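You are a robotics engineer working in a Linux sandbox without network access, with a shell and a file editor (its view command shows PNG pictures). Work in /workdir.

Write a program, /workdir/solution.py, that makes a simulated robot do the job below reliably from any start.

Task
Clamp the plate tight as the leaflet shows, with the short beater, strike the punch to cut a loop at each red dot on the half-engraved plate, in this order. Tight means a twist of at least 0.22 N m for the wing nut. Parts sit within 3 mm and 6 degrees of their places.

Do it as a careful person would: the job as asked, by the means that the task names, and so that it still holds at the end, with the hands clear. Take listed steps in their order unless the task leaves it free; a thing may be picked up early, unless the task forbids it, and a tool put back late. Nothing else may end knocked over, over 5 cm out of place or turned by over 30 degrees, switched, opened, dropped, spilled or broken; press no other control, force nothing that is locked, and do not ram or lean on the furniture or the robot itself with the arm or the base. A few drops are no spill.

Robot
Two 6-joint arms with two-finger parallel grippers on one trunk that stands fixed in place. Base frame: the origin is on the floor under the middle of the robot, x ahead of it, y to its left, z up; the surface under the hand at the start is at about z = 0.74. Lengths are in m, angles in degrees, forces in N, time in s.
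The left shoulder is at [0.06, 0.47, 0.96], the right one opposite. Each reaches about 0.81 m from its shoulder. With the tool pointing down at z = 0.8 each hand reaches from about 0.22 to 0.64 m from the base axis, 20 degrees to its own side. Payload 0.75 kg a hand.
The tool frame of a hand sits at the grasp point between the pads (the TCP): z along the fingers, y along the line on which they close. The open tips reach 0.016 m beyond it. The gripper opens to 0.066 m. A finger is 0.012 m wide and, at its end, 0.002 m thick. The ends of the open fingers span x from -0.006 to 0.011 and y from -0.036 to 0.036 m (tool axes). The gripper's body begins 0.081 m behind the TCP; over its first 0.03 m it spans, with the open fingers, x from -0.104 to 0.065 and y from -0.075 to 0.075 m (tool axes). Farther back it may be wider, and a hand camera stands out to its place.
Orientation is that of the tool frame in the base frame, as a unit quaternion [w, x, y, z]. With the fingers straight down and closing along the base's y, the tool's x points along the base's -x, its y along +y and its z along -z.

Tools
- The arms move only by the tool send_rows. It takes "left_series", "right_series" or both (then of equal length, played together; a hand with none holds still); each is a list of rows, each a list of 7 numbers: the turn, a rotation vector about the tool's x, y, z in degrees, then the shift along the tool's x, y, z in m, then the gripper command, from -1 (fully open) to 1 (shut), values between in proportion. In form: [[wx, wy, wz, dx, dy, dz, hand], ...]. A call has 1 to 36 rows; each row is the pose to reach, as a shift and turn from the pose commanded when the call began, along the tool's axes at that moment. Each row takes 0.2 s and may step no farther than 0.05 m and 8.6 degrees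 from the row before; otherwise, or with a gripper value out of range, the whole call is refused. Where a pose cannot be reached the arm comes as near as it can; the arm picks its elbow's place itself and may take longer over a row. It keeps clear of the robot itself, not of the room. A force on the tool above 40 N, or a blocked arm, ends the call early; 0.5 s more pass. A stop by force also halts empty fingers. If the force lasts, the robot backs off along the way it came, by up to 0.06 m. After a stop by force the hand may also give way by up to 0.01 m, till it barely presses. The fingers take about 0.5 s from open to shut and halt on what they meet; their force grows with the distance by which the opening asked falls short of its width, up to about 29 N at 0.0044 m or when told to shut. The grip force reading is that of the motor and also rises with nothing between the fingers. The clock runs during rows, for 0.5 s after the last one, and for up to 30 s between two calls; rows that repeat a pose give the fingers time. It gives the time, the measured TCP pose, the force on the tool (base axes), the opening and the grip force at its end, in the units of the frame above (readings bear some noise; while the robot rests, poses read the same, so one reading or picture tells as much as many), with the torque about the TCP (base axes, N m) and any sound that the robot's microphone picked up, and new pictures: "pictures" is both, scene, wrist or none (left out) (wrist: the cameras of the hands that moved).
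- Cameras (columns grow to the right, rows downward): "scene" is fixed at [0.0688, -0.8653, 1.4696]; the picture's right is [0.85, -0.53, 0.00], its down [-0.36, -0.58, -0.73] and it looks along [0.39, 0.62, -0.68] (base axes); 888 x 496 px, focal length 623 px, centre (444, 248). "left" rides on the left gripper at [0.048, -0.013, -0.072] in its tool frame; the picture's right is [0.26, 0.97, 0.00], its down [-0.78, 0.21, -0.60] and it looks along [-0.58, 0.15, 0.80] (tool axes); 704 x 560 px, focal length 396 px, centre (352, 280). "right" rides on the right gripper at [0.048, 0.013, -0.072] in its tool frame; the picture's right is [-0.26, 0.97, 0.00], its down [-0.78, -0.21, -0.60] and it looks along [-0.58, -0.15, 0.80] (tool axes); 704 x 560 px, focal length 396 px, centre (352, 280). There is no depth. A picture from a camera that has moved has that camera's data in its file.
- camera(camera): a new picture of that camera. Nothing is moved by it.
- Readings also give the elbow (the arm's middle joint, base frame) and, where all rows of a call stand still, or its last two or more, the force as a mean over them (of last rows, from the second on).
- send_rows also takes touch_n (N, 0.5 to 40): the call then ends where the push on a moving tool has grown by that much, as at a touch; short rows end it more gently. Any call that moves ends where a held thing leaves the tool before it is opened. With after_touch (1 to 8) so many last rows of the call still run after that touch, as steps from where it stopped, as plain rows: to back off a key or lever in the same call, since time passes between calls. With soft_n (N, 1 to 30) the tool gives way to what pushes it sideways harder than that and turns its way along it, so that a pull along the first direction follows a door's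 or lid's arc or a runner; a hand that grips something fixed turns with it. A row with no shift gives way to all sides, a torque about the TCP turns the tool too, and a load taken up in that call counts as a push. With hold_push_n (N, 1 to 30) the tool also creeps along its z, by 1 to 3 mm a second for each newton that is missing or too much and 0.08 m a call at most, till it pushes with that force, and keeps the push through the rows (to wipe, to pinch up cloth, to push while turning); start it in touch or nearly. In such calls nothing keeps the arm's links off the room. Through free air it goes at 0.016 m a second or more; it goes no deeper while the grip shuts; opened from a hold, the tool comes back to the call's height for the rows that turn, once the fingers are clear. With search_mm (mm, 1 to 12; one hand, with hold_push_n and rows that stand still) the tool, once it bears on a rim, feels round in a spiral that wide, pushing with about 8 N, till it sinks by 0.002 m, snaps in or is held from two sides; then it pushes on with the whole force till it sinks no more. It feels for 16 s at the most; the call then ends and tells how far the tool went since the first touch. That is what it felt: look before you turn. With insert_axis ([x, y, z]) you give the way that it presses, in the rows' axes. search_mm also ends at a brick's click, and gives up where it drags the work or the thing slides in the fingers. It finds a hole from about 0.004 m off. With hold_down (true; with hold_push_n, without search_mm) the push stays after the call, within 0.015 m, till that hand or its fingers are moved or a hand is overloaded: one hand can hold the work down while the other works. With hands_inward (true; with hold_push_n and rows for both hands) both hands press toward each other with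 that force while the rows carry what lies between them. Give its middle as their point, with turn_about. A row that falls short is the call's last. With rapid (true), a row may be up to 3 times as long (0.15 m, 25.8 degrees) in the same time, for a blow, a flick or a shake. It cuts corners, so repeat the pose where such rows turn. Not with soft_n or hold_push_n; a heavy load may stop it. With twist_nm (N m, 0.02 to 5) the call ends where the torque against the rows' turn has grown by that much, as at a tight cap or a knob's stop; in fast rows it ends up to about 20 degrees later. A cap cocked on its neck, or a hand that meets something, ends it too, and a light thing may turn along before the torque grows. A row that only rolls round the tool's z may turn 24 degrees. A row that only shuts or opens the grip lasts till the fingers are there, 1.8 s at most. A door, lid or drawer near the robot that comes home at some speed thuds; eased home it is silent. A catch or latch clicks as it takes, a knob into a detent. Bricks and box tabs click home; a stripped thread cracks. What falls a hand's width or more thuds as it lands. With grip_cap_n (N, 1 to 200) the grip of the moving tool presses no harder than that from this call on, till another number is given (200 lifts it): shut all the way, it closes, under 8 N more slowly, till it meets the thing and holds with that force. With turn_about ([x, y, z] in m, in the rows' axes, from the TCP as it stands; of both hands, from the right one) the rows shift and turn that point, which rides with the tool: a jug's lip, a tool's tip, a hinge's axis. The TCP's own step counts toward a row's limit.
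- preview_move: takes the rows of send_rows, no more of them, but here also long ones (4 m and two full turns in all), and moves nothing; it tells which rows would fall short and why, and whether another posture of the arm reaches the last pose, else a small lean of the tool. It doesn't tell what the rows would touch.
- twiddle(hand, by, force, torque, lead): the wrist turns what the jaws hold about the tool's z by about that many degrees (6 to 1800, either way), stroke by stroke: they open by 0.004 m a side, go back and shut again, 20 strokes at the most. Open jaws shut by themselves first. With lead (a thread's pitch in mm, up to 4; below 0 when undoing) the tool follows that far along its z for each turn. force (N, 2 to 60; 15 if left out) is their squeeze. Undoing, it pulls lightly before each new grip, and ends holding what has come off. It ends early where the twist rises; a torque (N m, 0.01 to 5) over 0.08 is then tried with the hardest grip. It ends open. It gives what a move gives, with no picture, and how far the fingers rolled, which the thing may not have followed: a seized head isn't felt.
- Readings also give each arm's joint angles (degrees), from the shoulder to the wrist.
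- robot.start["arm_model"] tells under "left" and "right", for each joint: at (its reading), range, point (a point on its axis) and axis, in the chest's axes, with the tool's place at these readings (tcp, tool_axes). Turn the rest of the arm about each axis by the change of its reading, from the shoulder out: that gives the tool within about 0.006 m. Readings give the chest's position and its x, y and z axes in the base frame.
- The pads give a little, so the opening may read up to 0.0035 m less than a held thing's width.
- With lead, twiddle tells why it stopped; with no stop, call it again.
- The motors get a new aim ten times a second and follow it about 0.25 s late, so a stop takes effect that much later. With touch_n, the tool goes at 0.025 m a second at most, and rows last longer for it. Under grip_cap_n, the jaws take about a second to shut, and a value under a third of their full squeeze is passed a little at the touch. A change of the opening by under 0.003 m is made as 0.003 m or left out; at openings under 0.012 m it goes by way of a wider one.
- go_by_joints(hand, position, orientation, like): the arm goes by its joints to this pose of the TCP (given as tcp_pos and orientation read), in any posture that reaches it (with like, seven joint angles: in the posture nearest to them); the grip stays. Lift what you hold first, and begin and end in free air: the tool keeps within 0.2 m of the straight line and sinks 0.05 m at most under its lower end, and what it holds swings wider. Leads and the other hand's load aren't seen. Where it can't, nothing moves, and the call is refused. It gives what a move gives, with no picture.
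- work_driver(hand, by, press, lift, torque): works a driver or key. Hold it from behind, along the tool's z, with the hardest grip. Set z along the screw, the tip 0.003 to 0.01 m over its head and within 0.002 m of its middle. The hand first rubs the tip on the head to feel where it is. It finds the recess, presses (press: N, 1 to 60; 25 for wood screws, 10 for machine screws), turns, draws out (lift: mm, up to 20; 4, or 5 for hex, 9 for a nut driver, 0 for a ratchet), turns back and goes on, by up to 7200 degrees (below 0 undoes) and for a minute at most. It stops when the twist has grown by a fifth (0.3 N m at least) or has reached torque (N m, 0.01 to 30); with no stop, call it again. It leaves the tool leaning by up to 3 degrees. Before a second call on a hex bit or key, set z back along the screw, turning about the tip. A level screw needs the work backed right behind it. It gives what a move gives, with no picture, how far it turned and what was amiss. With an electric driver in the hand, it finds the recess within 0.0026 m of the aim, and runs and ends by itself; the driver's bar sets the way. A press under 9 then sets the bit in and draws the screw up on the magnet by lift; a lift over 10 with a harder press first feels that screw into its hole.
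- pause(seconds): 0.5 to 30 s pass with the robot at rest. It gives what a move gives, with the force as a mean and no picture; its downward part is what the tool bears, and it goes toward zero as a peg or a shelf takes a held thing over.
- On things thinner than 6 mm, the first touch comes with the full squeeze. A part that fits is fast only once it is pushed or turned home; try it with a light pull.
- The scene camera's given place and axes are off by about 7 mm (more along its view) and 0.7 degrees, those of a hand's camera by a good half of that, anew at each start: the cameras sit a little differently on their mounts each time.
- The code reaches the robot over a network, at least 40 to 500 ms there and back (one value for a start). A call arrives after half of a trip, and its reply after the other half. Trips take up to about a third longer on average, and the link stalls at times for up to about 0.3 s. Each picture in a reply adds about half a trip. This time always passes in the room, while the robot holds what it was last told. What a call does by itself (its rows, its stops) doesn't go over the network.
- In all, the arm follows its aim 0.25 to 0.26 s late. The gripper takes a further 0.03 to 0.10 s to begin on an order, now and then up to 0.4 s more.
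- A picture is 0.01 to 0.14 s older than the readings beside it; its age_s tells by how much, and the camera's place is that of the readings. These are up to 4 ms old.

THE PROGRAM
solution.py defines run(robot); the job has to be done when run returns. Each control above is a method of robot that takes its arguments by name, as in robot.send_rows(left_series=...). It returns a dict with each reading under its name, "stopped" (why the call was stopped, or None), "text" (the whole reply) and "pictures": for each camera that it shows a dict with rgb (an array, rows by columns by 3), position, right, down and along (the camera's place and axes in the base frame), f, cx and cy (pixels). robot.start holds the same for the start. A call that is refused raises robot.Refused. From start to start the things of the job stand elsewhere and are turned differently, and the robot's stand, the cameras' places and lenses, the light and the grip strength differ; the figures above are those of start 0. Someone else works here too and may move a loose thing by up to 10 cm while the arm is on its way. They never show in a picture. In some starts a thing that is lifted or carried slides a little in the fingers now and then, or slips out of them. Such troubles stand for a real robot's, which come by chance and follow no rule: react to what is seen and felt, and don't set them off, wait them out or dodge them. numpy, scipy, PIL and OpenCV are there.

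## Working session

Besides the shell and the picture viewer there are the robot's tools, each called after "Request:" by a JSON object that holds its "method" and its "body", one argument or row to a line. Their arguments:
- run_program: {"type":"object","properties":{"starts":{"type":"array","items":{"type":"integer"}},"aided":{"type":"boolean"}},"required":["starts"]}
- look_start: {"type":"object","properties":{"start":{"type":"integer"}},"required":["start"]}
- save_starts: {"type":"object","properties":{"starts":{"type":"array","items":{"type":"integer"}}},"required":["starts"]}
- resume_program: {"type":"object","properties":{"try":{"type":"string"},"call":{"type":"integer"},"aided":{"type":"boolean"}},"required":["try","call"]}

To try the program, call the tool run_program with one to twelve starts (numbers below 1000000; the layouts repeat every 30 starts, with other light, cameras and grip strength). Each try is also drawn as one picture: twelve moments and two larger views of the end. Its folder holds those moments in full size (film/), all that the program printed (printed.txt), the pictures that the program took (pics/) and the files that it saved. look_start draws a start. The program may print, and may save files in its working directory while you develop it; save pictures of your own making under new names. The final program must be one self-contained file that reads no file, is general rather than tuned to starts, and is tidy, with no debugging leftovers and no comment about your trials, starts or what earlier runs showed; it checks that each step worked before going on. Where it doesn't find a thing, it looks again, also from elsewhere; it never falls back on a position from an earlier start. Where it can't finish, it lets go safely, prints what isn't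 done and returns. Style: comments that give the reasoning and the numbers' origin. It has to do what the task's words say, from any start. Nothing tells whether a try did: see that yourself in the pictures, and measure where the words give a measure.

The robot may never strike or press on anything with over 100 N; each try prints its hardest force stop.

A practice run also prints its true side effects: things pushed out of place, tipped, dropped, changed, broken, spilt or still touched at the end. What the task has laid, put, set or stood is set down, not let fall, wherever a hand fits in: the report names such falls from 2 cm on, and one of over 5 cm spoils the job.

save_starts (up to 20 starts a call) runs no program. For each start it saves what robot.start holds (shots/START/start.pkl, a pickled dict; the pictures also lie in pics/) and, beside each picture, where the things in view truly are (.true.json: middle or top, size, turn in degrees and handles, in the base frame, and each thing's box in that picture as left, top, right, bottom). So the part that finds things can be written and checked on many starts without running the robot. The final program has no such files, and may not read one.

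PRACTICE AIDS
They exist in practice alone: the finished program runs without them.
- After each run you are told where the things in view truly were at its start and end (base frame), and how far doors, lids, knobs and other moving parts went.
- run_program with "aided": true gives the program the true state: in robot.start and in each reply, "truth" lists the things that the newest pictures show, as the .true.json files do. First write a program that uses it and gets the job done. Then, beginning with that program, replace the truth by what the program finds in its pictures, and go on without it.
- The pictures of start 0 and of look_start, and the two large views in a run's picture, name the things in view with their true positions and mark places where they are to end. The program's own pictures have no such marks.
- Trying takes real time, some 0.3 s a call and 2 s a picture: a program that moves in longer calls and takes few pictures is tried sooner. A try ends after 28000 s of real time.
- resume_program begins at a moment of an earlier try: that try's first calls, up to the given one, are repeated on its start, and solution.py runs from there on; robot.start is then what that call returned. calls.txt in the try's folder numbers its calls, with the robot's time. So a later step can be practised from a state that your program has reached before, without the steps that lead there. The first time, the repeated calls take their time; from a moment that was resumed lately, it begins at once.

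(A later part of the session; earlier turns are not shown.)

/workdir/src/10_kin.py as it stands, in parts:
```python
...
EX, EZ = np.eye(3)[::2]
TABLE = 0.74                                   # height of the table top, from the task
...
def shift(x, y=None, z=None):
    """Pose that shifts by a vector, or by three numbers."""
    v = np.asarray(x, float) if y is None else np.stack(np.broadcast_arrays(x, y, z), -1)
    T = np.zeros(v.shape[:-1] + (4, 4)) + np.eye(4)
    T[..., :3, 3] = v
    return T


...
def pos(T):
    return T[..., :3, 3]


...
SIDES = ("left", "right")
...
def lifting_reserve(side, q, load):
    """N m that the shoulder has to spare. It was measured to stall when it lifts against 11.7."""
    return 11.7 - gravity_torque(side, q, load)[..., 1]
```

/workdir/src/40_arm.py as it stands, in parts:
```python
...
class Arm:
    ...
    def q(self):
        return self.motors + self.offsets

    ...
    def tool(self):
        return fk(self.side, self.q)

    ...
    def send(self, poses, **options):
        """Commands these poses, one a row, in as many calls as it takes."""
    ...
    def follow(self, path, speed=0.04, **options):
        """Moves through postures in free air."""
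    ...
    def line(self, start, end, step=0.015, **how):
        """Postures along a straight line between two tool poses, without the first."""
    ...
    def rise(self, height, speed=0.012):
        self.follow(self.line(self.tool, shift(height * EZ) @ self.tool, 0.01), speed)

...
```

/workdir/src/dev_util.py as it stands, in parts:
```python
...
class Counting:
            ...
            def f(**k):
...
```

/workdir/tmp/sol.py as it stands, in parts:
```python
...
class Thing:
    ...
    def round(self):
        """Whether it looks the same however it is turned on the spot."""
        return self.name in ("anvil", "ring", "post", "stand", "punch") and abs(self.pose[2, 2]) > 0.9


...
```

```bash
cd /workdir; cat src/70_shop.py; sed -n 1,215p src/10_kin.py
```

```text
# ----------------------------------------------------------------------------------------------
# The workplace: what stands where, and safe ways between postures
# ----------------------------------------------------------------------------------------------

PARKED = np.array([0, -25, 115, 0, 80, 0.0])    # folded back, high over the arm's own side
# Swing of the hand from the way it reaches, pitch, lean and distance of the views of the block.
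CALIBRATION_VIEWS = [(-20, -5, 0, 0.4), (-58, 5, 10, 0.29), (68, -10, -20, 0.25), (-12, 15, -10, 0.21),
                     (-95, -15, 15, 0.23)]
# Middles of the views of the table (y towards the arm's own side); they overlap by half.
SWEEP = [(0.66, 0.14), (0.68, 0.33), (0.62, 0.52), (0.42, 0.54), (0.42, 0.38), (0.4, 0.2)]


class Thing:
    def __init__(self, name, shape, pose):
        self.name, self.shape, self.pose = name, shape, pose
        self.placed = False

    @property
    def middle(self):
        return apply(self.pose, self.shape.middle[None])[0]

    @property
    def round(self):
        """Whether it looks the same however it is turned on the spot."""
        return self.name in ("anvil", "ring", "post", "stand", "punch") and abs(self.pose[2, 2]) > 0.9


def hand_skin(arm, opening):
    """Points on a hand and on what it holds, in the tool's frame."""
    load = [arm.hold.load] if arm.hold else []
    return np.concatenate([BODY_SKIN, finger_points(opening)[::3], *load])


class Shop:
    def __init__(self, robot):
        self.arms = {side: Arm(robot, side) for side in SIDES}
        self.calibration = Calibration(self.arms)
        self.things = []
        self.waiting, self.in_the_way = None, []    # an arm that stays over the block, and its shapes
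        self.awkward = []                       # arms and postures in which something has gone amiss
        self.rng = np.random.default_rng(0)

    @property
    def block(self):
        return self.calibration.block

    def standing(self, *without):
        block = [] if self.block is None else [(BLOCK, self.block)]
        without += tuple(arm.hold.thing for arm in self.arms.values() if arm.hold)
        return block + [(t.shape, t.pose) for t in self.things if t not in without]

    def named(self, name):
        return [thing for thing in self.things if thing.name == name]

    def hold_on(self, thing):
        return next((arm.hold for arm in self.arms.values() if arm.hold and arm.hold.thing is thing), None)

    def in_stand(self, punch):
        return (not self.hold_on(punch) and punch.round
                and np.linalg.norm(pos(punch.pose) - pos(self.named("stand")[0].pose)) < 0.02)

    def terrain(self, *without):
        return Terrain(self.standing(*without) + self.in_the_way, awkward=self.awkward)

    def solids(self, near, *without, block=True):
        """What may hide something near a point from a hand camera. The plate is open to what lies in it."""
        return [(solid, T) for shape, T in self.standing(*without)[not block:]
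                if 0.075 * (shape is PLATE) <= np.linalg.norm(pos(T @ shift(shape.middle)) - near) < shape.radius + 0.25
                for solid in shape.solids]

    def park(self, arm):
        if abs(arm.q - PARKED).max() > 5:
            self.travel(arm, PARKED)

    def end_waiting(self):
        """Frees the arm that stays over the block, once the other is out of its way."""
        for arm in self.arms.values():
            if self.waiting not in (None, arm):
                self.park(arm)
        self.waiting, self.in_the_way = None, []

    def travel(self, arm, goal, terrain=None, margin=0.02):
        """Goes up, across and down to a posture, no higher than is needed to clear everything."""
        for other in self.arms.values():
            if other not in (arm, self.waiting) and abs(goal - PARKED).max() > 5:
                self.park(other)
        terrain, skin = terrain or self.terrain(), hand_skin(arm, arm.opening)
        start, end = arm.tool, fk(arm.side, goal)
        ways = []

        def consider(first, across, last):
            stops = [first[-1], *across, last[0]]
            path = np.concatenate([np.linspace(a, b, 40) for a, b in zip(stops, stops[1:])])
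            ways.append((terrain.gap(terrain.wide, fk(arm.side, path), skin).min(), first, across, last))
            return ways[-1][0]

        for height in TABLE + np.array([0, 0.08, 0.11, 0.14, 0.17, 0.21, 0.26, 0.32, 0.38]):
            up = height - start[2, 3]
            first = arm.line(start, shift(up * EZ) @ start, 0.04) if up > 0 else [arm.q]
            last = [goal]
            for k in range(int(np.ceil((height - end[2, 3]) / 0.04))):
                last.insert(0, posture(arm.side, shift(min(0.04 * k + 0.04, height - end[2, 3]) * EZ) @ end, last[0]))
            if consider(first, [], last) > margin:
                break
        # Where the other arm is too tall to go over, detours round it are tried at random.
        if max(way[0] for way in ways) < 0:
            for _, first, _, last in 30 * ways[3:]:
                via = np.clip(self.rng.normal((first[-1] + last[0]) / 2, 20), Q_LOW, Q_HIGH)
                if consider(first, [via], last) > margin / 2:
                    break
        gap, first, across, last = max(ways, key=lambda way: way[0])
        if gap < 0:
            raise Failed("there is no clear way for the arm")
        if across: dbg("DETOUR", len(ways), gap)
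        arm.follow(first + across + last, 0.03 if arm.hold else 0.044)

    # -- looking about --

    def peek(self, arm, target, distance, swing=0.0, pitch=-15, lean=0.0):
        """A view of a point from some distance, with the hand swung round by so many degrees."""
        outward = unit((target - SHOULDER[arm.side]) * [1, 1, 0])
        T = viewpoint(arm, target, distance, heading(outward) + swing, pitch, lean)
        terrain, skin = self.terrain(), hand_skin(arm, MAX_OPENING)
        # What is too far for a view from above is looked at more and more from the side.
        for tip in range(0, 70, 3):
            tipped = about(target, twist(np.r_[0, 0, 0, np.radians(tip) * np.cross(outward, EZ)])) @ T
            if joint_room(ik(arm.side, tipped)) > 3 and terrain.gap(terrain.wide, tipped[None], skin)[0] > 0.03:
                self.travel(arm, ik(arm.side, tipped), terrain)
                return [arm.look()]
        return []

    def calibrate(self, arm):
        """Looks at the block from postures that differ in every joint, till five views agree."""
        views, sighted, side = [], 0, np.sign(-SHOULDER[arm.side][1])
        for k, (swing, pitch, lean, distance) in enumerate(2 * CALIBRATION_VIEWS):
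            known = self.block is not None
            target = pos(self.block) if known else np.array([0.47, 0, BLOCK_TOP])
            for view in self.peek(arm, target, distance + 0.01 * k, side * (swing + 4 * k), pitch, side * lean):
                views.append(view)
                fit = spot_block(view, target if known else None)
                if fit:
                    self.calibration.add(view, fit)
                    sighted += 1
            if sighted >= 5 or (sighted == 4 and k >= 4):
                break
        if sighted < 3:
            raise Failed(f"the {arm.side} camera does not find the block")
        mount = spot_fingers(views)
        if mount:
            self.calibration.mounts[arm.side] = mount
            self.calibration.solve()
        return views

    def sweep(self, arm, swing=0.0):
        """Views that cover an arm's half of the table; shut fingers hide less of them."""
        arm.open_to(0)
        side = np.sign(SHOULDER[arm.side][1])
        return [view for x, y in SWEEP for view in self.peek(arm, np.array([x, side * y, TABLE]), 0.34, swing)]

    def nearest_arm(self, point):
        return self.arms[nearest_side(point)]

    def find(self, looks, count, views, near=None):
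        """Poses of things not yet known. Doubtful ones get a closer look, missing ones a wider search.
        A thing that went astray `near` some point may also lie on the block or in the plate."""
        astray, standing = near is not None, self.standing()
        bases = [None] + [base for base in standing if astray and base[0] in (BLOCK, PLATE)]
        for attempt in range(6):
            close = astray and attempt < 3
            area, fits = worktop(self.block), []
            if close:
                area = np.clip([near[:2] - 0.16, near[:2] + 0.16], *area)
            for look, base in itertools.product(looks, bases):
                patch = np.clip(pos(base[1])[:2] + np.array([[-1], [1]]) * base[0].radius, *area) if base else area
                if (patch[1] - patch[0]).min() > 0.02:
                    fits += search(views, look, standing, count, patch, base, astray)
            fits = sorted(fits, key=lambda fit: -fit.rank)[:count]
            doubtful = [fit for fit in fits if fit.match < np.interp(attempt, [0, 1, 4], [0.6, 0.48, 0.42])]
            dbg("find", looks[0].name, attempt, [round(f.match, 2) for f in fits], *([pos(fits[0].pose) * 1e3, fits[0].pose[2, :3]] if astray and fits else []))
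            if len(fits) == count and not doubtful:
                return [fit.pose for fit in fits]
            swing = (70, -70, 0)[attempt % 3]
            distance = 0.3 if looks[0].name == "stand" else 0.2         # the punch sticks out of its stand
            for fit in doubtful:
                views += self.peek(self.nearest_arm(pos(fit.pose)), pos(fit.pose), distance, swing, 0)
            if close:
                views += self.peek(self.nearest_arm(near), near, 0.33, swing)
            elif len(fits) < count or attempt % 2:
                for arm in self.arms.values():
                    views += self.sweep(arm, swing)
        raise Failed(f"a {looks[0].name} was not found")

    def survey(self):
        """Calibrates both arms and finds everything on the table."""
        for arm in self.arms.values():
            arm.anchor(PARKED)
        views = []
        for arm in reversed(self.arms.values()):
            own = self.calibrate(arm)
            own += self.sweep(arm)
            arm.table_colour = table_colour(own, self.block)
            views += own
        for view in views:
            view.locate()
        leaflet = spot_leaflet(views, self.block)
        if leaflet is not None:
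            self.things.append(Thing("leaflet", LEAFLET, leaflet))
        for look in LOOKS:
            self.things += [Thing(look.name, look.shape, T) for T in self.find([look], look.count, views)]
            if look.name == "stand":
                self.things.append(Thing("punch", PUNCH, self.things[-1].pose @ shift(0, 0, PUNCH_IN_STAND)))

    def find_again(self, thing):
        """Looks for a thing that was moved or has slipped away, first round where it was."""
        near, arm = np.append(thing.middle[:2], TABLE + 0.02), self.nearest_arm(thing.middle)
        gone = [thing] + [t for t in self.named("punch") if thing.name == "stand" and self.in_stand(t)]
        self.things = [t for t in self.things if t not in gone]
        arm.open_to(0)
        try:
            looks = [look for look in LOOKS + FALLEN if look.name == thing.name]
            views = self.peek(arm, near, 0.33) + self.peek(arm, near, 0.25, -60, 0)
            before, thing.pose = thing.pose, self.find(looks, 1, views, near)[0]
            for punch in gone[1:]:
                punch.pose = shift(pos(thing.pose) - pos(before)) @ punch.pose
        finally:
            self.things += gone
"""Clamps the half-engraved plate to its block, and punches a loop at each of its red dots.

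The arms read their own poses only roughly, so the work goes by the hand cameras: they are
calibrated on the fixed block, and known shapes are fitted to their pictures before and after
each step. `run` is at the end.
"""
import contextlib
import copy
import itertools
from collections import namedtuple
from types import SimpleNamespace

import cv2
import numpy as np
from scipy.optimize import least_squares
from scipy.spatial import ConvexHull
from scipy.spatial.transform import Rotation

MM = 0.001
EX, EZ = np.eye(3)[::2]
TABLE = 0.74                                   # height of the table top, from the task


class Failed(Exception):
    """A step did not work out; the message says which."""


class Stopped(Failed):
    """The robot ended a move early."""


class Lost(Failed):
    """A thing is not where it was thought to be, on the table or in the hand."""


class Moved(Lost):
    """A thing was gone when the hand came for it."""

    def __init__(self, thing):
        super().__init__(f"the {thing.name} is not where it was")
        self.thing = thing


def note(*words):
    print(*words, flush=True)


# ----------------------------------------------------------------------------------------------
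# Poses (4 x 4 matrices, angles in degrees; everything also works on stacks of them)
# ----------------------------------------------------------------------------------------------

def unit(v):
    return v / (np.linalg.norm(v, axis=-1, keepdims=True) + 1e-12)


def turn(axis, degrees):
    """Pose that turns about the x, y or z axis (0, 1, 2)."""
    a = np.radians(degrees)
    T = np.zeros(np.shape(a) + (4, 4))
    i, j = (axis + 1) % 3, (axis + 2) % 3
    T[..., axis, axis] = T[..., 3, 3] = 1
    T[..., i, i] = T[..., j, j] = np.cos(a)
    T[..., j, i] = np.sin(a)
    T[..., i, j] = -np.sin(a)
    return T


def shift(x, y=None, z=None):
    """Pose that shifts by a vector, or by three numbers."""
    v = np.asarray(x, float) if y is None else np.stack(np.broadcast_arrays(x, y, z), -1)
    T = np.zeros(v.shape[:-1] + (4, 4)) + np.eye(4)
    T[..., :3, 3] = v
    return T


def twist(v):
    """Pose from a shift and a rotation vector in radians (six numbers)."""
    T = shift(v[:3])
    T[:3, :3] = Rotation.from_rotvec(v[3:]).as_matrix()
    return T


def untwist(T):
    return np.concatenate([pos(T), Rotation.from_matrix(T[..., :3, :3]).as_rotvec()], -1)


def inv(T):
    return np.linalg.inv(T)


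def pos(T):
    return T[..., :3, 3]


def apply(T, points):
    return points @ np.swapaxes(T[..., :3, :3], -1, -2) + T[..., None, :3, 3]


def angle_between(a, b):
    return np.degrees(np.arccos(np.clip((unit(a) * unit(b)).sum(-1), -1, 1)))


def heading(v):
    return np.degrees(np.arctan2(v[..., 1], v[..., 0]))


def wrap(degrees, period=360):
    return (degrees + period / 2) % period - period / 2


def about(point, T):
    """The motion T, carried out about a point instead of the origin."""
    return shift(point) @ T @ shift(-np.asarray(point))


def pointing(yaw, pitch=0.0):
    """Tool axes with the fingers down and closing across `yaw`, then tipped forward by `pitch`."""
    return turn(2, yaw) @ turn(1, 180 - np.asarray(pitch, float))


# ----------------------------------------------------------------------------------------------
# Arm kinematics. Lengths and joint ranges are those of robot.start["arm_model"]; the left arm's
# joints 1, 4 and 6 count the other way round.
# ----------------------------------------------------------------------------------------------

SIDES = ("left", "right")
SHOULDER = {"left": np.array([0.06, 0.47, 0.96]), "right": np.array([0.06, -0.47, 0.96])}
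JOINT_SIGN = {"left": np.array([-1, 1, 1, -1, 1, -1.0]), "right": np.ones(6)}
UPPER_ARM, FOREARM, HAND = np.array([0.05955, 0, 0.3]), 0.3, 0.2
# Ranges with room for offsets and friction. The elbow stays bent by 9 degrees and the wrist by
# 14, since rows are poses and a straight elbow or wrist leaves the joints undetermined.
Q_LOW = np.array([-100, -60, 20, -165, 14, -168.0])
Q_HIGH = np.array([100, 69, 165, 165, 121, 168.0])


def nearest_side(point):
    return "left" if point[1] > 0 else "right"


def links(side, q):
    """Frames after each of the six joints; the last one is the tool's."""
    waist = shift(SHOULDER[side]) @ turn(2, q[..., 0])
    upper = waist @ turn(1, q[..., 1])
    fore = upper @ shift(UPPER_ARM) @ turn(1, q[..., 2])
    rolled = fore @ shift(FOREARM * EZ) @ turn(2, q[..., 3])
    wrist = rolled @ turn(1, q[..., 4])
    return waist, upper, fore, rolled, wrist, wrist @ shift(HAND * EZ) @ turn(2, q[..., 5])


def fk(side, q):
    return links(side, q)[-1]


def ik(side, T):
    """Joint angles for tool poses, elbow up. Where the arm is too short it is stretched out straight."""
    w = pos(T) - HAND * T[..., :3, 2] - SHOULDER[side]
    upper, crook = np.linalg.norm(UPPER_ARM), np.arctan2(UPPER_ARM[0], UPPER_ARM[2])
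    c = ((w ** 2).sum(-1) - upper ** 2 - FOREARM ** 2) / (2 * upper * FOREARM)
    bend = np.arccos(np.clip(c, -1, 1))
    lean = (np.arctan2(np.hypot(w[..., 0], w[..., 1]), w[..., 2])
            - np.arctan2(FOREARM * np.sin(bend), upper + FOREARM * np.cos(bend)))
    q1, q2, q3 = heading(w), np.degrees(lean - crook), np.degrees(bend + crook)
    M = turn(1, -q2 - q3) @ turn(2, -q1) @ T
    q5 = np.degrees(np.arccos(np.clip(M[..., 2, 2], -1, 1)))
    q6 = np.degrees(np.arctan2(M[..., 2, 1], -M[..., 2, 0]))
    return np.stack([q1, q2, q3, heading(M[..., :3, 2]), q5, q6], -1)


def joint_room(q):
    """Degrees left to the nearest end of a joint's range; below zero if out of reach."""
    return np.minimum(q - Q_LOW, Q_HIGH - q).min(-1)


def posture(side, T, near, point=np.zeros(3), keep=()):
    """Joint angles for a tool pose. At the end of the reach, or with some joints kept as in `near`,
    the hand tips a little instead, so that `point` (tool frame) still gets to its place."""
    q = ik(side, T)
    if joint_room(q) >= 0 and not keep:
        return q
    if keep or abs(q - near).max() < 45:
        q = np.array(near)
    free = np.setdiff1d(range(6), keep)

    def misses(x):
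        q[free] = x
        F = fk(side, q)
        return np.r_[pos((F - T) @ shift(point)) / (0.1 * MM), np.degrees(untwist(F @ inv(T))[3:])]

    low, high = Q_LOW[free], Q_HIGH[free]
    q[free] = least_squares(misses, np.clip(q[free], low + 1e-3, high - 1e-3), bounds=(low, high), max_nfev=40).x
    return q


def jacobian(side, q):
    """Shift (m) and turn (rad) of the tool, in base axes, for one degree of each joint."""
    frames = links(side, q)
    axes = np.array([T[:3, k] for T, k in zip(frames, (2, 1, 1, 2, 1, 2))])
    arms = pos(frames[-1]) - np.array([pos(T) for T in frames])
    return np.radians(np.c_[np.cross(axes, arms), axes].T)


def gravity_torque(side, q, load):
    """N m on each joint from the links (about 0.8, 0.7 and 0.9 kg) and a load at the TCP."""
    frames = links(side, q)
    s, e, w, t = (pos(frames[k]) for k in (1, 2, 3, 5))
    masses = [(0.8, s + 0.7 * (e - s), 1), (0.73, e + 0.55 * (w - e), 2),
              (0.9, w + 0.4 * (t - w), 5), (load, t, 5)]
    return np.stack([sum((np.cross(c - pos(T), -9.81 * m * EZ) * T[..., :3, k]).sum(-1)
                         for m, c, last in masses if j <= last)
                     for j, (T, k) in enumerate(zip(frames, (2, 1, 1, 2, 1, 2)))], -1)


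def lifting_reserve(side, q, load):
    """N m that the shoulder has to spare. It was measured to stall when it lifts against 11.7."""
    return 11.7 - gravity_torque(side, q, load)[..., 1]
```

```bash
cd /workdir; grep -n "def get_clear" -A48 src/7*.py | cut -d- -f3- ; grep -n "def put_back" -A28 src/7*.py| cut -d- -f3-; grep -n "def set_down" -A28 src/7*.py| cut -d- -f3-;  grep -n "def carry" -A30 src/7*.py| cut -d- -f3-; grep -n "def pose_costs" -A45 src/60_plan.py | cut -d- -f2-; cat build.sh; cat src/dev_r.py; cat tmp/rv.py
```

```text
src/78_build.py:7:def get_clear(shop, trouble):
    """After a stop or a slip: lifts the hands that are down at work. Gives the things that are missing."""
    note("trouble:", trouble)
    dbg("TROUBLE", trouble)
    dropped = [trouble.thing] if isinstance(trouble, Moved) else []
    for arm in shop.arms.values():
        if arm.grip == 1 and not arm.hold:      # what it was about to take stays where it is
            arm.open_to(arm.opening + 8 * MM)
        with contextlib.suppress(Lost, Stopped):
            arm.send([arm.command] * 3)         # the fingers get time to open, or to shut on nothing
        if arm.hold and not arm.hold.firm:
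            dropped.append(arm.hold.thing)
            arm.hold.thing.pose = arm.hold.pose
            arm.hold, arm.load = None, 0.0
            dbg("dropped", dropped[-1], arm.look(), pos(dropped[-1].pose), tru(shop, arm, dropped[-1].name))
        if arm.tool[2, 3] < TABLE + 0.2 and arm is not shop.waiting:
            with contextlib.suppress(Lost, Stopped):
                arm.rise(0.04)
    return dropped


def recover(shop, thing, trouble, place=None):
    """Gets back to empty hands, and to knowing where a thing is. It may have got into its place after all."""
    if not isinstance(trouble, Moved):
        shop.awkward += [(arm.side, arm.q) for arm in shop.arms.values() if abs(arm.q - PARKED).max() > 5]
    for attempt in range(3):
        get_clear(shop, trouble)
        try:
            for arm in shop.arms.values():
                if arm.hold:
                    put_back(arm.hold)
            if place and np.linalg.norm((thing.middle - pos(shop.block @ place.pose))[:2]) < 0.02:
                last, poses = thing.pose, shop.block @ place.pose @ KINDS[thing.name].alike
                thing.pose = poses[np.argmin(angle_between(poses[:, :3, 0], last[:3, 0]))]
                with contextlib.suppress(Lost):
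                    return place.claim(thing, inspect(shop, shop.nearest_arm(thing.middle), thing, 3, False))
            return shop.find_again(thing)
        except (Lost, Stopped) as again:
            trouble = again
    raise Failed(f"trouble with a {thing.name}: {trouble}")


def start_station(shop, thing, terrain):
    kind = KINDS[thing.name]
    return Station(kind, thing.pose, terrain, (kind.width, kind.wide))


def fetch(shop, thing):
    """Brings a part that no grip suits to an easier spot or rest, or else a part that is in its way."""
src/75_handle.py:245:def put_back(hold):
    """Puts a thing down with the hand as it took it, however it may have turned in the fingers since."""
    pose = hold.taken @ inv(hold.grip)
    low, ground = (apply(T, hold.thing.shape.corners)[:, 2].min() for T in (pose, hold.origin))
    set_down(hold, shift(max(ground - low, 0) * EZ) @ pose)


def align(hold, goal, entry):
    """Brings a thing just over its place (block frame) by sight. Gives that place as this arm sees it,
    and the posture in which the thing enters it."""
    shop, arm, thing = hold.shop, hold.arm, hold.thing
    site, spread = shop.block, inv(freedom([2.5] * 3, [0.5] * 3))
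    hold.carry(shift((entry + 0.03) * EZ) @ site @ goal)
    for k in range(4):
        view = arm.look()
        held = hold.measure(view)
        if hold.pivoted and np.isinf(pose_costs(arm.side, site @ goal @ hold.grip, Terrain(shop.standing(), 0),
                                                (hold.kind.width,), hold.kind.mass)):
            dbg("PIVOTED", thing, view, held)
            raise Lost(f"the {thing.name} has turned in the fingers")
        others = shop.solids(hold.pose[:3, 3], thing, block=False) + [(s, hold.pose) for s in thing.shape.solids]
        fit = fit_shape([view], BLOCK_CLOSE, site, inv(spread), (12, 8, 5, 3, 3), others)
        if fit.match > 0.45:
            site, spread = fit.pose, inv(fit.information)
        spread = spread + inv(freedom([0.4] * 3, [0.1] * 3))
        before = arm.q
        landing = hold.line_up(shift(max(entry - MM, 0) * EZ) @ site @ goal, (7 if entry else 11) * MM)
        dbg("align", thing, view, held, fit, pos(inv(shop.block) @ site) * 1e3, pos(inv(hold.grip)) * 1e3)
        if k and abs(arm.q - before).max() < 0.6:
src/75_handle.py:229:def set_down(hold, pose, settle=np.eye(4)):
    """Puts a thing down on a level top; `settle` is how it will move once it is let go."""
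    arm, thing = hold.arm, hold.thing
    hold.carry(shift(0.02 * EZ) @ pose)
    if hold.kind.exact:
        view = arm.look()
        fit = hold.measure(view)
        dbg("held", hold.thing, view, fit)
    arm.descend(hold.line_up(pose, 8 * MM, 3 * MM), 2.5 * MM)
    dbg("down", hold.above(pose) * 1e3)
    hold.release()
    thing.pose = shift((pos(thing.pose) - pos(pose)) * [1, 1, 0]) @ settle @ pose
    if hold.kind is not KINDS[thing.name]:      # it may have landed any way round
        hold.shop.find_again(thing)


def put_back(hold):
    """Puts a thing down with the hand as it took it, however it may have turned in the fingers since."""
    pose = hold.taken @ inv(hold.grip)
    low, ground = (apply(T, hold.thing.shape.corners)[:, 2].min() for T in (pose, hold.origin))
    set_down(hold, shift(max(ground - low, 0) * EZ) @ pose)


def align(hold, goal, entry):
    """Brings a thing just over its place (block frame) by sight. Gives that place as this arm sees it,
    and the posture in which the thing enters it."""
    shop, arm, thing = hold.shop, hold.arm, hold.thing
    site, spread = shop.block, inv(freedom([2.5] * 3, [0.5] * 3))
    hold.carry(shift((entry + 0.03) * EZ) @ site @ goal)
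src/75_handle.py:126:    def carry(self, pose):
        """Takes the thing to a pose in free air."""
        goal = posture(self.arm.side, pose @ self.grip, self.arm.q, pos(inv(self.grip)))
        self.shop.travel(self.arm, goal)
        self.check()

    def line_up(self, pose, height, tolerance=0.6 * MM):
        return self.arm.line_up(pose @ self.grip, height, pos(inv(self.grip)), tolerance)

    def above(self, pose):
        """How far the thing is over a pose, where the fingers hold it."""
        return self.arm.tool[2, 3] - (pose @ self.grip)[2, 3]

    def release(self, rise=0.04):
        arm = self.arm
        self.thing.pose = self.pose
        arm.load = 0.0
        arm.relax()
        arm.set_grip(self.kind.loose)
        arm.hold = None
        arm.rise(rise)


def hover(arm, tool, opening):
    """Brings a hand from near by to just over a tool pose, from straight above."""
    above, goal = shift(0.03 * EZ) @ tool, arm.dipped(posture(arm.side, tool, arm.q), -7 * MM)
    arm.open_to(opening)
    arm.follow(arm.line(arm.tool, above) + arm.line(above, fk(arm.side, goal)), 0.012)


def approach(shop, arm, thing, tool, opening, views=()):
57:def pose_costs(side, T, terrain, openings, load, lift=0.04):
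    """How awkward each tool pose is: about 0 with room all round, infinite if it cannot be had."""
    flat = T.reshape(-1, 4, 4)
    costs = np.full(len(flat), np.inf)
    # At full stretch a degree of shoulder or elbow is worth under a millimetre, which `posture` makes up for.
    spare = np.array([0, -1.3, 4, 0, 0, 0])
    room = joint_room(ik(side, flat) + spare)
    k = np.flatnonzero(room > 1.5)
    room = np.minimum(room[k], joint_room(ik(side, shift(lift * EZ) @ flat[k]) + spare) + 1)
    k, room = k[room > 1.5], room[room > 1.5]
    fingers = finger_points(*openings)
    corners = np.concatenate([solid.corners for solid in HAND_BODY])
    for heights, points, least in ((terrain.tight, corners, 2), (terrain.tight, fingers, 0.4),
                                   (terrain.wide, BODY_SKIN, 2)):
        gap = terrain.gap(heights, flat[k], points)
        k, room, gap = (a[gap > least * MM] for a in (k, room, gap))
    q = ik(side, flat[k])
    costs[k] = (2 * np.exp(-room / 7) + np.exp(-gap / (6 * MM))
                + 0.8 * (terrain.gap(terrain.wide, flat[k], fingers) < 0)
                + (2.5 * np.maximum(0.5 - lifting_reserve(side, q, load), 0)) ** 2
                + sum(2 * np.exp(-0.5 * (((q - bad)[:, :5] / 12) ** 2).sum(-1))
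                      for arm, bad in terrain.awkward if arm == side))
    return costs.reshape(T.shape[:-2])


def pinch(point, yaw, pitch, depth):
    """Tool pose that has `point` (mm) between the pads, `depth` mm beyond the TCP."""
    return shift(np.array(point) * MM) @ pointing(yaw, pitch) @ shift(-PAD_X, 0, -depth * MM)


def settling(shape, lean=0, rest=np.eye(4)):
    """A part that is put down leaning about x rocks on its lowest edge into a rest: both poses."""
    put, settled = resting(shape, turn(0, lean) @ rest), resting(shape, rest)
    edge = shape.corners[apply(put, shape.corners)[:, 2] < 0.1 * MM].mean(0)
    return put, shift(apply(put - settled, edge[None])[0] * [1, 1, 0]) @ settled


class Kind:
    """How a sort of part is handled.

    `grips`: (tool pose in the part's frame, cost); `width`: what the fingers span in them;
    `alike`: turns that leave it looking the same; `rests`: the ways to put it on the table;
    `play`: mm and degrees by which it may sit off the grip, along and about the tool's axes.
    """

    def __init__(self, name, shape, mass, width, grips, alike, rests=None, play=((3, 1, 3), (2, 6, 2))):
#!/bin/bash
# build.sh [dev files...]
cd /workdir; cat src/[0-9]*.py > solution.py
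if [ $# -gt 0 ]; then cat src/dev_util.py >> solution.py; for f in "$@"; do cat src/dev_$f.py >> solution.py; done; fi
cat src/[0-9]*.py src/dev_util.py > tmp/sol.py
python3 -m py_compile solution.py && echo built $(wc -l < solution.py)

import traceback
_run,_fit,_tight,_fe,_let=run,fit_part,tighten_clamp,fetch_early,let_go
EXPERIMENT=False; WINDINGS=[]; _wi=Winding.__init__
def _w(s,*a): _wi(s,*a); WINDINGS.append(s)
Winding.__init__=_w
def fetch_early(shop,p): save_state(shop,'cal'); _fe(shop,p); save_state(shop,'fetched')
def fit_part(shop,p):
    _fit(shop,p); save_state(shop,'p%d'%(sum(t.placed for t in shop.things)-1))
def tighten_clamp(shop,n): _tight(shop,n); save_state(shop,'tight')
def let_go(shop):
    save_state(shop,'last')
    if shop.named('nut') and not any(a.hold for a in shop.arms.values()) and all(t.placed for t in shop.named('nut')):
        L=shop.arms['left']; L.open_to(MAX_OPENING); dbg('end',*shop.peek(L,apply(shop.named('plate')[0].pose,DOTS)[1],.2))
        if EXPERIMENT and 'truth' in L.reply and len(WINDINGS)==3:
            dbg('straps',tru(shop,L,'strap'))
            for w in WINDINGS[:2]:
                w.sight(); dbg('before',tru(shop,w.arm,'strap',w.nut.middle))
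                w.under.pose=w.under.pose@turn(2,skew_of(shop,w.under)+5); straighten(shop,w.under); w.sight(); dbg('after',w.stroke()); w.arm.rise(.03); w.sight()
    _let(shop)
def run(robot):
    try: _run(Counting(robot))
    except Exception: LOG(traceback.format_exc()); raise
from sol import *
import glob,json,sys,os
def run_dir(r): 
    r=str(r); return glob.glob('/workdir/runs/%03d_start'%int(r.split(':')[0])+(r.split(':')[1] if ':' in r else '*'))[0]
def state(r,name): return load_state(None,run_dir(r)+'/state_%s.pkl'%name)
def pics(r): return sorted(f[:-5] for f in glob.glob(run_dir(r)+'/pics/*.json') if 'scene' not in f and 'true' not in f)
def pic_view(shop,f,opening=.066):
    j=json.load(open(f+'.json')); side=f.split('_')[-1]; a=shop.arms[side]
    C=shift(j['position']); C[:3,:3]=Rotation.from_matrix(np.array([j[k] for k in('right','down','along')]).T).as_matrix()
    a.motors=ik(side,C@inv(a.nominal_mount)); a.opening=opening; j['rgb']=cv2.imread(f+'.png')[:,:,::-1]
    return View(a,j)
```

```bash
cd /workdir; cat src/dev_util.py; ls runs/083_start179 | head -40; grep -n "trouble\|cut:\|done" runs/083_start179/printed.txt | cut -c1-150; sed -n '1440,1545p' runs/089_start419/calls.txt | awk '{printf "%s:%s%s ", $1, $2, ($4=="send_rows"?"":$4)}'
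```

```text
import pickle
np.set_printoptions(linewidth=200, suppress=True, precision=2)
def draw(view, things, scale=1, crop=None, size=None):
    """things: list of (shape, T). returns BGR image"""
    im = np.clip(view.image, 0, 255).astype(np.uint8)[:, :, ::-1].copy()
    o = np.zeros(2)
    if crop is not None:
        c = view.project(np.asarray(crop[0], float)[None])[0]; w = int(crop[1] * view.f / np.linalg.norm(crop[0] - pos(view.camera)))
        o = np.clip(np.round(c - w), -5000, 5000); M = np.float32([[1, 0, -o[0]], [0, 1, -o[1]]]); im = cv2.warpAffine(im, M, (2 * w, 2 * w))
        scale = (size or 400) / (2 * w)
    im = cv2.resize(im, None, fx=scale, fy=scale, interpolation=cv2.INTER_CUBIC if scale > 1 else cv2.INTER_AREA)
    for shape, T in things:
        P, n, c = outline(view, shape, T, 4.0)
        if not len(P): continue
        W = apply(T, P); hid = view.hidden(W)
        for uv, h in zip(view.project(W), hid):
            x = ((uv - o + .5) * scale - .5) * 16
            if abs(x).max() < 1e6: cv2.circle(im, (int(x[0]), int(x[1])), 14, (0, 0, 255) if h else (0, 255, 0), -1, cv2.LINE_AA, 4)
    return im
def mont(ims, cols, scale=1.0):
    ims = [cv2.resize(i, None, fx=scale, fy=scale, interpolation=cv2.INTER_AREA) for i in ims]
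    h = max(i.shape[0] for i in ims); w = max(i.shape[1] for i in ims); rows = (len(ims) + cols - 1) // cols
    M = np.zeros((rows * h, cols * w, 3), np.uint8)
    for k, i in enumerate(ims): M[k // cols * h:k // cols * h + i.shape[0], k % cols * w:k % cols * w + i.shape[1]] = i
    return M
class FakeArm:
    pass
def pack(v):
    return dict(side=v.arm.side, motors=v.motors, opening=v.opening, rgb=v.rgb, f=v.f, c=v.centre, offsets=v.arm.offsets.copy(), mount=v.arm.mount.copy())
def unpack(d, cal=None):
    a = FakeArm(); a.side, a.motors, a.opening = d['side'], d['motors'], d['opening']
    a.offsets, a.mount = (d['offsets'], d['mount']) if cal is None else cal[d['side']]
    return View(a, dict(rgb=d['rgb'], f=d['f'], cx=d['c'][0] + .5, cy=d['c'][1] + .5))
_vinit = View.__init__
def _init(self, arm, picture):
    _vinit(self, arm, picture); self.rgb = picture['rgb']
View.__init__ = _init
NAMES={'round anvil':('anvil',ANVIL),'leather ring':('ring',RING),'half-engraved plate':('plate',PLATE),'heel post':('post',POST),'clamp strap':('strap',STRAP),'wing nut':('nut',NUT),'short beater':('beater',BEATER),'teal punch':('punch',PUNCH),'punch stand':('stand',STAND),'leaflet':('leaflet',LEAFLET)}
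def truth_pose(t):
    n,sh=NAMES[t['name']]
    return n,sh,shift(t['centre'])@turn(2,t['yaw']+(90 if n in('plate','leaflet') else 0))@turn(0,t['tilt'] if n!='punch' else 0)@shift(-sh.middle)
DBG={'n':0,'calls':0}; SEEN=set()
class Counting:
    def __init__(s,r): s.r=r
    def __getattr__(s,n):
        a=getattr(s.r,n)
        if n in('send_rows','go_by_joints','camera','pause','twiddle','preview_move'):
            def f(**k):
                DBG['calls']+=1; r=a(**k); DBG['t']=r.get('time_s',0) if isinstance(r,dict) else 0
                for l in r.get('text','').split('\n'):
                    if 'sound' in l.lower() or 'hear' in l.lower(): LOG('SOUND '+l)
                    elif not l.startswith(('time_s','left','right','chest')) and l.strip() not in ('','done','Done.'):
                        key=''.join(c for c in l if c.isalpha())
                        if key not in SEEN or 'short' in l or 'reach' in l: LOG('TEXT '+l)
                        SEEN.add(key)
                return r
            return f
        return a
def dbg(tag,*a):
    out=[tag]; view=None; th=None; things=[]
    for x in a:
        if isinstance(x,View): view=x
        elif isinstance(x,Thing): th=x; out.append(x.name)
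        elif isinstance(x,tuple) and isinstance(x[-1],Fit): out.append('m%.2f/%d'%(x[1].match,x[1].count)); things.append((x[0],x[1].pose))
        elif isinstance(x,Fit):
            out.append('m%.2f/%d'%(x.match,x.count)); things.append((BLOCK if things or th is None else th.shape,x.pose))
            if len(things)==1 and th is not None and tag=='take': out.append(str(((pos(x.pose)-pos(th.pose))*1e3).round(1)))
        elif isinstance(x,float): out.append('%.4g'%x)
        else: out.append(str(x))
    if view is not None:
        DBG['n']+=1; out.append('#%d'%DBG['n']); cv2.imwrite('d%03d.jpg'%DBG['n'],draw(view,things),[1,88])
    LOG(' '.join(out))
def LOG(s):
    with open('log.txt','a') as f: f.write('[%d %.0fs] %s\n'%(DBG['calls'],DBG.get('t',0),s))
def save_state(shop,name):
    rs=[(a,a.robot) for a in shop.arms.values()]
    for a,r in rs: a.robot=None
    import io
    pickle.dump((shop_state(shop),dict(DBG)),open('state_%s.pkl'%name,'wb'))
    for a,r in rs: a.robot=r
    LOG('STATE %s at call %d'%(name,DBG['calls']))
def shop_state(shop):
    arms={s:{k:v for k,v in a.__dict__.items() if k not in('view','reply','robot','hold')} for s,a in shop.arms.items()}
    for s,a in shop.arms.items(): arms[s]['held']=a.hold and (shop.things.index(a.hold.thing),a.hold.grip)
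    c=shop.calibration
    return dict(arms=arms,views={s:pack(a.view) for s,a in shop.arms.items()},cal={k:v for k,v in c.__dict__.items() if k!='arms'},things=[(t.name,t.pose,t.placed) for t in shop.things])
SHAPES={n:s for n,s in NAMES.values()}
def load_state(robot,path):
    st,d=pickle.load(open(path,'rb')); DBG.update(d); shop=Shop.__new__(Shop); shop.arms={}
    for s,v in st['arms'].items():
        a=Arm.__new__(Arm); a.adrift=False; a.__dict__.update(v); a.robot=robot; a.hold=None; a.view=unpack(st['views'][s]); a.view.arm=a; shop.arms[s]=a
    shop.calibration=Calibration(shop.arms); shop.calibration.__dict__.update(st['cal']); shop.rng=np.random.default_rng(0); shop.things=[]; shop.in_the_way=[]; shop.waiting=None; shop.awkward=[]
    for n,T,p in st['things']:
        t=Thing(n,SHAPES[n],T); t.placed=p; shop.things.append(t)
    for a in shop.arms.values():
        if getattr(a,'held',None): t=shop.things[a.held[0]]; a.hold=Hold(shop,a,t,KINDS[t.name],a.held[1])
    return shop
def dev_places(shop):
    places=leaflet_places()
    for p in places:
        for t in shop.things:
            if t.name==p.name and t.placed and np.linalg.norm(pos(shop.block@p.pose)-pos(t.pose))<.02: p.thing=t
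    return places
def tru(shop,a,name,near=None):
    out=[]
    for t in a.reply.get('truth',[]):
        if NAMES.get(t['name'],[0])[0]==name and (near is None or np.linalg.norm(t['centre']-near)<.04):
            out.append('%s y%s t%s'%((apply(inv(shop.block),np.array([t['centre']]))[0]*1e3).round(1),t['yaw'],t['tilt']))
    return ' '.join(out)

def _wstate(self, angle):
    a = self.arm; M = np.array(a.reply[a.side + '_ft_torque'])
    return '%s %.0f w %.1f G %.0f Mz %.2f miss %s dq %s' % ({WING: 'WING', HUB: 'HUB'}.get(self.grip, 'tips'), angle, a.opening * 1e3, a.reply[a.side + '_grasp_force'], M[2], (self.miss(angle) * 1e3).round(1), a.q - a.aim)

Winding.state=_wstate
calls.txt
d001.jpg
d002.jpg
d003.jpg
d004.jpg
d005.jpg
d006.jpg
d007.jpg
d008.jpg
d009.jpg
d010.jpg
d011.jpg
d012.jpg
d013.jpg
d014.jpg
d015.jpg
d016.jpg
d017.jpg
d018.jpg
d019.jpg
d020.jpg
d021.jpg
d022.jpg
d023.jpg
d024.jpg
d025.jpg
d026.jpg
d027.jpg
d028.jpg
d029.jpg
d030.jpg
d031.jpg
d032.jpg
d033.jpg
d034.jpg
d035.jpg
d036.jpg
d037.jpg
d038.jpg
d039.jpg
1:trouble: the anvil is not where it was
2:trouble: stopped in row 6 (right hand): the held thing left the tool; the commanded pose is now the measured one
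3:done
1440:2442.7go_by_joints 1441:2444.3 1442:2447.2 1443:2448.0 1444:2449.6 1445:2450.4 1446:2451.5 1447:2452.5 1448:2453.4 1449:2454.6 1450:2456.5 1451:2457.5 1452:2459.0 1453:2460.4 1454:2461.2 1455:2462.6 1456:2464.2 1457:2467.2 1458:2467.9 1459:2472.4 1460:2475.8 1461:2476.6 1462:2485.8 1463:2486.5 1464:2491.8 1465:2493.2 1466:2494.9 1467:2496.4 1468:2497.4 1469:2498.4 1470:2499.5 1471:2500.8 1472:2502.0 1473:2503.1 1474:2504.1 1475:2505.2 1476:2506.6 1477:2508.6 1478:2514.7 1479:2523.8 1480:2524.5 1481:2528.8 1482:2530.4 1483:2531.6 1484:2532.8 1485:2533.8 1486:2534.8 1487:2535.9 1488:2536.9 1489:2538.3 1490:2540.5 1491:2550.8 1492:2551.8 1493:2552.6 1494:2553.9 1495:2555.3 1496:2556.8 1497:2558.0 1498:2559.0 1499:2559.9 1500:2561.7 1501:2562.9 1502:2563.7 1503:2565.2 1504:2566.1 1505:2567.5 1506:2568.5 1507:2569.5 1508:2570.4 1509:2572.2 1510:2573.4 1511:2574.2 1512:2578.4 1513:2580.3 1514:2582.3 1515:2586.3 1516:2587.1 1517:2588.9 1518:2593.1 1519:2593.9 1520:2595.4 1521:2596.6 1522:2597.8 1523:2599.0 1524:2600.0 1525:2601.0 1526:2602.8 1527:2603.9 1528:2604.7 1529:2611.0 1530:2612.9 1531:2614.9 1532:2620.7 1533:2621.4 1534:2623.3 1535:2627.0 1536:2627.8 1537:2629.5 1538:2630.9 1539:2631.9 1540:2633.2 1541:2634.4 1542:2635.2 1543:2637.1 1544:2638.1 1545:2639.3 
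```

```bash
cd /workdir; nproc; free -g | head -2; cat > src/dev_x.py <<'EOF'

def bare_arms(robot):
    start = dict(robot.start); start['pictures'] = {s: robot.camera(camera=s)['pictures'][s] for s in SIDES}
    class R:
        def __getattr__(s, n): return start if n == 'start' else getattr(robot, n)
    arms = {s: Arm(R(), s) for s in SIDES}
    for a, m in zip(arms.values(), (0.1, 0.3)): a.grip, a.load = 1.0, m
    return arms
def show(tag, a):
    print(tag, 'q', a.q.round(1), 'aim', a.aim.round(1), 'tcp', pos(a.tool).round(3).tolist(), 'F', a.force, 'res %.2f' % lifting_reserve(a.side, a.q, a.load), 'w %.1f' % (a.opening * 1e3), flush=True)
def attempt(tag, a, f):
    try: f()
    except Failed as e: print('   STOP', str(e)[:70])
    show(tag, a)
def run(robot):
    print(robot.start['text'])
    robot.camera(camera='scene')
    arms = bare_arms(robot); a = arms['right']; show('start', a); show('left', arms['left'])
    for k in range(4):
        attempt('still', a, lambda: a.send([a.command] * 3))
        if a.tool[2, 3] < TABLE + 0.2: attempt('rise', a, lambda: a.rise(0.04))
        attempt('up', a, lambda: a.follow(a.line(a.tool, shift(0.08 * EZ) @ a.tool, 0.04), 0.03))
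        if a.tool[2, 3] > 1.0: break
    robot.camera(camera='scene')
EOF
./build.sh x; grep -n "STOP\|ADRIFT\|TROUBLE\|aside\|blow" runs/088_start324/log.txt | tail -20 | cut -c1-200;  grep -n "STOP\|ADRIFT\|TROUBLE\|aside\|blow" runs/083_start179/log.txt | tail -20 | cut -c1-200
```

```text
2
               total        used        free      shared  buff/cache   available
Mem:               3           0           3           0           0           3
built 3317
1:[38 99s] ADRIFT left 0.044 [-0.14 -0.23 -1.83 -0.14  1.1  -0.03] [-14.  44.  34.   0.  96.  -2.]
420:[715 1518s] TROUBLE the fingers do not get round the strap
999:[1756 3474s] aside -0.5787 [ 39.56  30.74  81.09  23.33  37.49 -39.25]
1021:[1795 3540s] TROUBLE stopped in row 6 (right hand): the arm was blocked; the commanded pose is now the measured one
1023:[1799 3547s] TROUBLE stopped in row 8 (right hand): the arm was blocked; the commanded pose is now the measured one
1025:[1804 3558s] aside 0.2874 [ 34.69  33.5   80.27  39.02  39.81 -63.42]
1032:[1818 3585s] aside 0.9238 [ 43.38  25.64  87.25  29.79  60.87 -83.84]
1054:[1851 3644s] blow 1 [0.07] True  
1055:[1852 3646s] aside 0.4294 [ 46.17  26.25  82.56  14.1   69.45 -84.96]
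1063:[1865 3673s] ADRIFT right 0.03 [-0.09  0.4   0.94 -0.29  0.48 -0.36] [ 39.  18.  63.  52.  55. -71.]
1067:[1868 3679s] blow 2 [0.07] True  
1079:[1904 3753s] ADRIFT left 0.044 [ 0.04 -1.57  0.55 -0.78 -0.3   1.18] [-49.  51.  37.  -1.  97.  -0.]
26:[74 227s] TROUBLE the anvil is not where it was
171:[277 609s] TROUBLE stopped in row 6 (right hand): the held thing left the tool; the commanded pose is now the measured one
774:[1369 2541s] aside -0.2676 [ 31.29  30.32  84.22  30.5   40.47 -70.42] 1.862
799:[1404 2607s] blow 0 [0.07] True [-40.5  22.4  80.8] y-119.0 t2 [ 4.5  2.4 25.8] y-88.0 t0
800:[1405 2609s] aside -0.5215 [ 28.85  14.73 108.77  27.35  27.88 -39.  ] 3.842
811:[1418 2643s] blow 1 [0.07] True [-44.5  -1.6  80.8] y-116.0 t3 [ 4.5  2.4 25.8] y-88.0 t0
812:[1419 2645s] aside -2.863 [ 27.97  26.44  86.84  16.79  41.21 -55.28] 2.233
823:[1434 2681s] blow 2 [0.07] True [-39.5 -24.6  80.8] y-116.0 t3 [ 4.5  2.4 25.8] y-88.0 t0
```

Request:
{"method": "resume_program", "body": {
  "try": "089_start419",
  "call": 1567
}}

```text
start 419: the program ran to its end; ended at 2719 s after 22 calls; force stops 4, the hardest at 40 N; side effects: chase punch is still touched; picture: runs/090_start419/film.png
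truly, at the start (base frame, m): round anvil middle [0.53, 0.397, 0.749], turned -75.0 degrees; leather ring middle [0.576, 0.251, 0.749], turned -89.0 degrees; half-engraved plate middle [0.384, 0.248, 0.754], turned -88.0 degrees; heel post middle [0.5, -0.385, 0.76], turned -132.0 degrees; clamp strap middle [0.465, -0.307, 0.746], turned 90.0 degrees; heel post middle [0.376, -0.166, 0.76], turned 17.0 degrees; clamp strap middle [0.367, -0.328, 0.746], turned 61.0 degrees; heel post middle [0.362, -0.253, 0.76], turned 55.0 degrees; clamp strap middle [0.382, -0.48, 0.746], turned 57.0 degrees; wing nut middle [0.742, -0.369, 0.747], turned 91.0 degrees; wing nut middle [0.654, -0.253, 0.747], turned 74.0 degrees; wing nut middle [0.557, -0.335, 0.747], turned 160.0 degrees; short beater middle [0.682, -0.539, 0.762], turned 172.0 degrees
truly, at the end (base frame, m): leather ring middle [0.505, -0.061, 0.779], turned -69.0 degrees; half-engraved plate middle [0.503, -0.062, 0.796], turned -93.0 degrees; heel post middle [0.64, -0.06, 0.79], turned 150.0 degrees; clamp strap middle [0.613, -0.06, 0.816], turned 3.0 degrees; clamp strap middle [0.451, -0.154, 0.816], turned -118.0 degrees; heel post middle [0.438, 0.057, 0.79], turned 102.0 degrees; clamp strap middle [0.452, 0.033, 0.816], turned 123.0 degrees; wing nut middle [0.451, -0.153, 0.835], turned 128.0 degrees; wing nut middle [0.451, 0.033, 0.835], turned 51.0 degrees; wing nut middle [0.613, -0.06, 0.835], turned 103.0 degrees; short beater middle [0.68, -0.545, 0.829], turned 168.0 degrees; teal punch middle [0.458, -0.083, 0.851], turned -113.0 degrees; leaflet middle [0.82, -0.098, 0.873], turned -97.0 degrees; punch stand middle [0.711, 0.265, 0.761], turned -97.0 degrees
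ter the stop); the commanded pose is now the measured one
start q [-6.5 68.8 25.1 -0.6 68.   5.8] aim [-6.5 68.8 25.1 -0.6 68.   5.8] tcp [0.718, -0.547, 0.802] F [-14.5   1.2  -2.8] res -0.76 w 49.0
left q [ -65.5   54.1   72.6  106.4   42.6 -129.2] aim [ -65.5   54.1   72.6  106.4   42.6 -129.2] tcp [0.451, -0.077, 0.852] F [-2.3  2.9  2.3] res 1.51 w 10.3
still q [-6.5 68.9 24.9 -0.6 68.1  5.8] aim [-6.5 68.8 25.1 -0.6 68.   5.8] tcp [0.718, -0.547, 0.803] F [-14.4   2.7  -3.3] res -0.77 w 49.0
rise q [-6.6 68.1 17.5 -0.7 75.6  5.8] aim [-6.5 67.5 20.  -0.6 74.1  5.8] tcp [0.72, -0.549, 0.851] F [-5.1  0.9 -6.8] res -0.76 w 49.0
   STOP stopped in row 9 (right hand): the force on the tool passed its limit 
up q [-6.6 68.4 23.4 -0.8 73.9  5.8] aim [-6.6 68.4 23.4 -0.8 73.9  5.8] tcp [0.705, -0.547, 0.812] F [10.5 -1.9 -3.1] res -0.68 w 49.0
still q [-6.6 68.5 23.7 -0.8 73.7  5.8] aim [-6.6 68.4 23.4 -0.8 73.9  5.8] tcp [0.705, -0.547, 0.809] F [10.5  0.3 -3.2] res -0.68 w 49.0
rise q [-6.6 67.6 19.7 -0.9 78.6  5.8] aim [-6.6 66.6 20.  -0.8 78.6  5.7] tcp [0.704, -0.547, 0.84] F [ 4.5 -0.5 -9.4] res -0.65 w 48.8
   STOP stopped in row 11 (right hand): the force on the tool passed its limit
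up q [-6.6 67.6 20.8 -0.8 80.9  5.8] aim [-6.6 67.6 20.8 -0.8 80.9  5.8] tcp [0.693, -0.546, 0.832] F [-14.9   1.7  -3.5] res -0.58 w 48.8
still q [-6.6 67.6 20.7 -0.8 81.   5.8] aim [-6.6 67.6 20.8 -0.8 80.9  5.8] tcp [0.693, -0.546, 0.832] F [-13.7   2.2  -2.6] res -0.58 w 48.8
   STOP stopped in row 11 (right hand): the arm was blocked; the commanded pos
rise q [-6.5 67.9 22.7 -0.9 82.2  5.8] aim [-6.5 67.9 22.7 -0.9 82.2  5.8] tcp [0.681, -0.544, 0.816] F [ 8.3 -0.7 -3. ] res -0.51 w 48.8
   STOP stopped in row 12 (right hand): the arm was blocked; the commanded pos
up q [-6.5 66.2 18.1 -0.9 89.   5.5] aim [-6.5 66.2 18.1 -0.9 89.   5.5] tcp [0.676, -0.544, 0.857] F [-11.5   1.7  -4.5] res -0.43 w 48.8
still q [-6.5 66.3 18.  -0.9 89.   5.5] aim [-6.5 66.2 18.1 -0.9 89.   5.5] tcp [0.676, -0.544, 0.857] F [-10.5   2.1  -4. ] res -0.44 w 48.8
   STOP stopped in row 13 (right hand): the force on the tool passed its limit
rise q [-6.5 66.7 20.2 -0.9 89.6  5.3] aim [-6.5 66.7 20.2 -0.9 89.6  5.3] tcp [0.667, -0.542, 0.841] F [-1.2  0.4 -1.4] res -0.39 w 48.8
   STOP stopped in row 11 (right hand): the arm was blocked; the commanded pos
up q [-6.4 66.1 19.  -1.1 93.1  5.2] aim [-6.4 66.1 19.  -1.1 93.1  5.2] tcp [0.659, -0.541, 0.852] F [ 1.2  0.  -0.9] res -0.32 w 48.8
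```

```bash
cd /workdir; cp tmp/final.py solution.py; cmp solution.py runs/089_start403/solution.py && echo restored; head -c 1500 runs/090_start419/printed.txt
```

```text
restored
time_s: 2687.7
left_tcp_pos: [0.4513, -0.0764, 0.8517]
left_orientation: [0.583, 0.14, 0.789, -0.133]
left_ft_force: [-2.3, 2.9, 2.3]
left_ft_torque: [0.01, 0.02, -0.02]
left_gripper_width: 0.0103
left_grasp_force: 21.8
left_joint angles: [65.5, 54.1, 0.0, 72.5, -106.4, 42.6, 129.2]
left_elbow: [0.1751, 0.2171, 1.088]
right_tcp_pos: [0.7181, -0.5473, 0.8025]
right_orientation: [0.157, 0.105, 0.982, -0.007]
right_ft_force: [-14.5, 1.2, -2.8]
right_ft_torque: [-0.07, -0.18, 0.0]
right_gripper_width: 0.049
right_grasp_force: 21.8
right_joint angles: [-6.5, 68.8, 0.0, 25.1, -0.6, 68.0, 5.8]
right_elbow: [0.3591, -0.504, 1.0131]
right joints allow a turn about the tool's z of: [170.0, -180.0]
chest position: [0.0002, -0.0, 0.9601]
chest axes: [[1.0, 0.0, -0.0001], [0.0, 1.0, 0.0001], [0.0001, -0.0001, 1.0]]
stops so far: 1, the hardest at 40 N
stopped in row 13 (right hand): the force on the tool passed its limit at 40 N (the readings are from after the stop); the commanded pose is now the measured one
start q [-6.5 68.8 25.1 -0.6 68.   5.8] aim [-6.5 68.8 25.1 -0.6 68.   5.8] tcp [0.718, -0.547, 0.802] F [-14.5   1.2  -2.8] res -0.76 w 49.0
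left q [ -65.5   54.1   72.6  106.4   42.6 -129.2] aim [ -65.5   54.1   72.6  106.4   42.6 -129.2] tcp [0.451, -0.077, 0.852] F [-2.3  2.9  2.3] res 1.51 w 10.3
still q [-6.5 68.9 24.9 -0.6 68.1  5.8] aim [-6.5 68.8 25.1 -0.6 68.   5.8] tcp [0.718, -0.547, 0.803] F [-14.4   2.7  -3.3] res -0.77 w 49.0
rise q [-6.6 68.1 17.5 -0.7 75.6  5.8] aim
```

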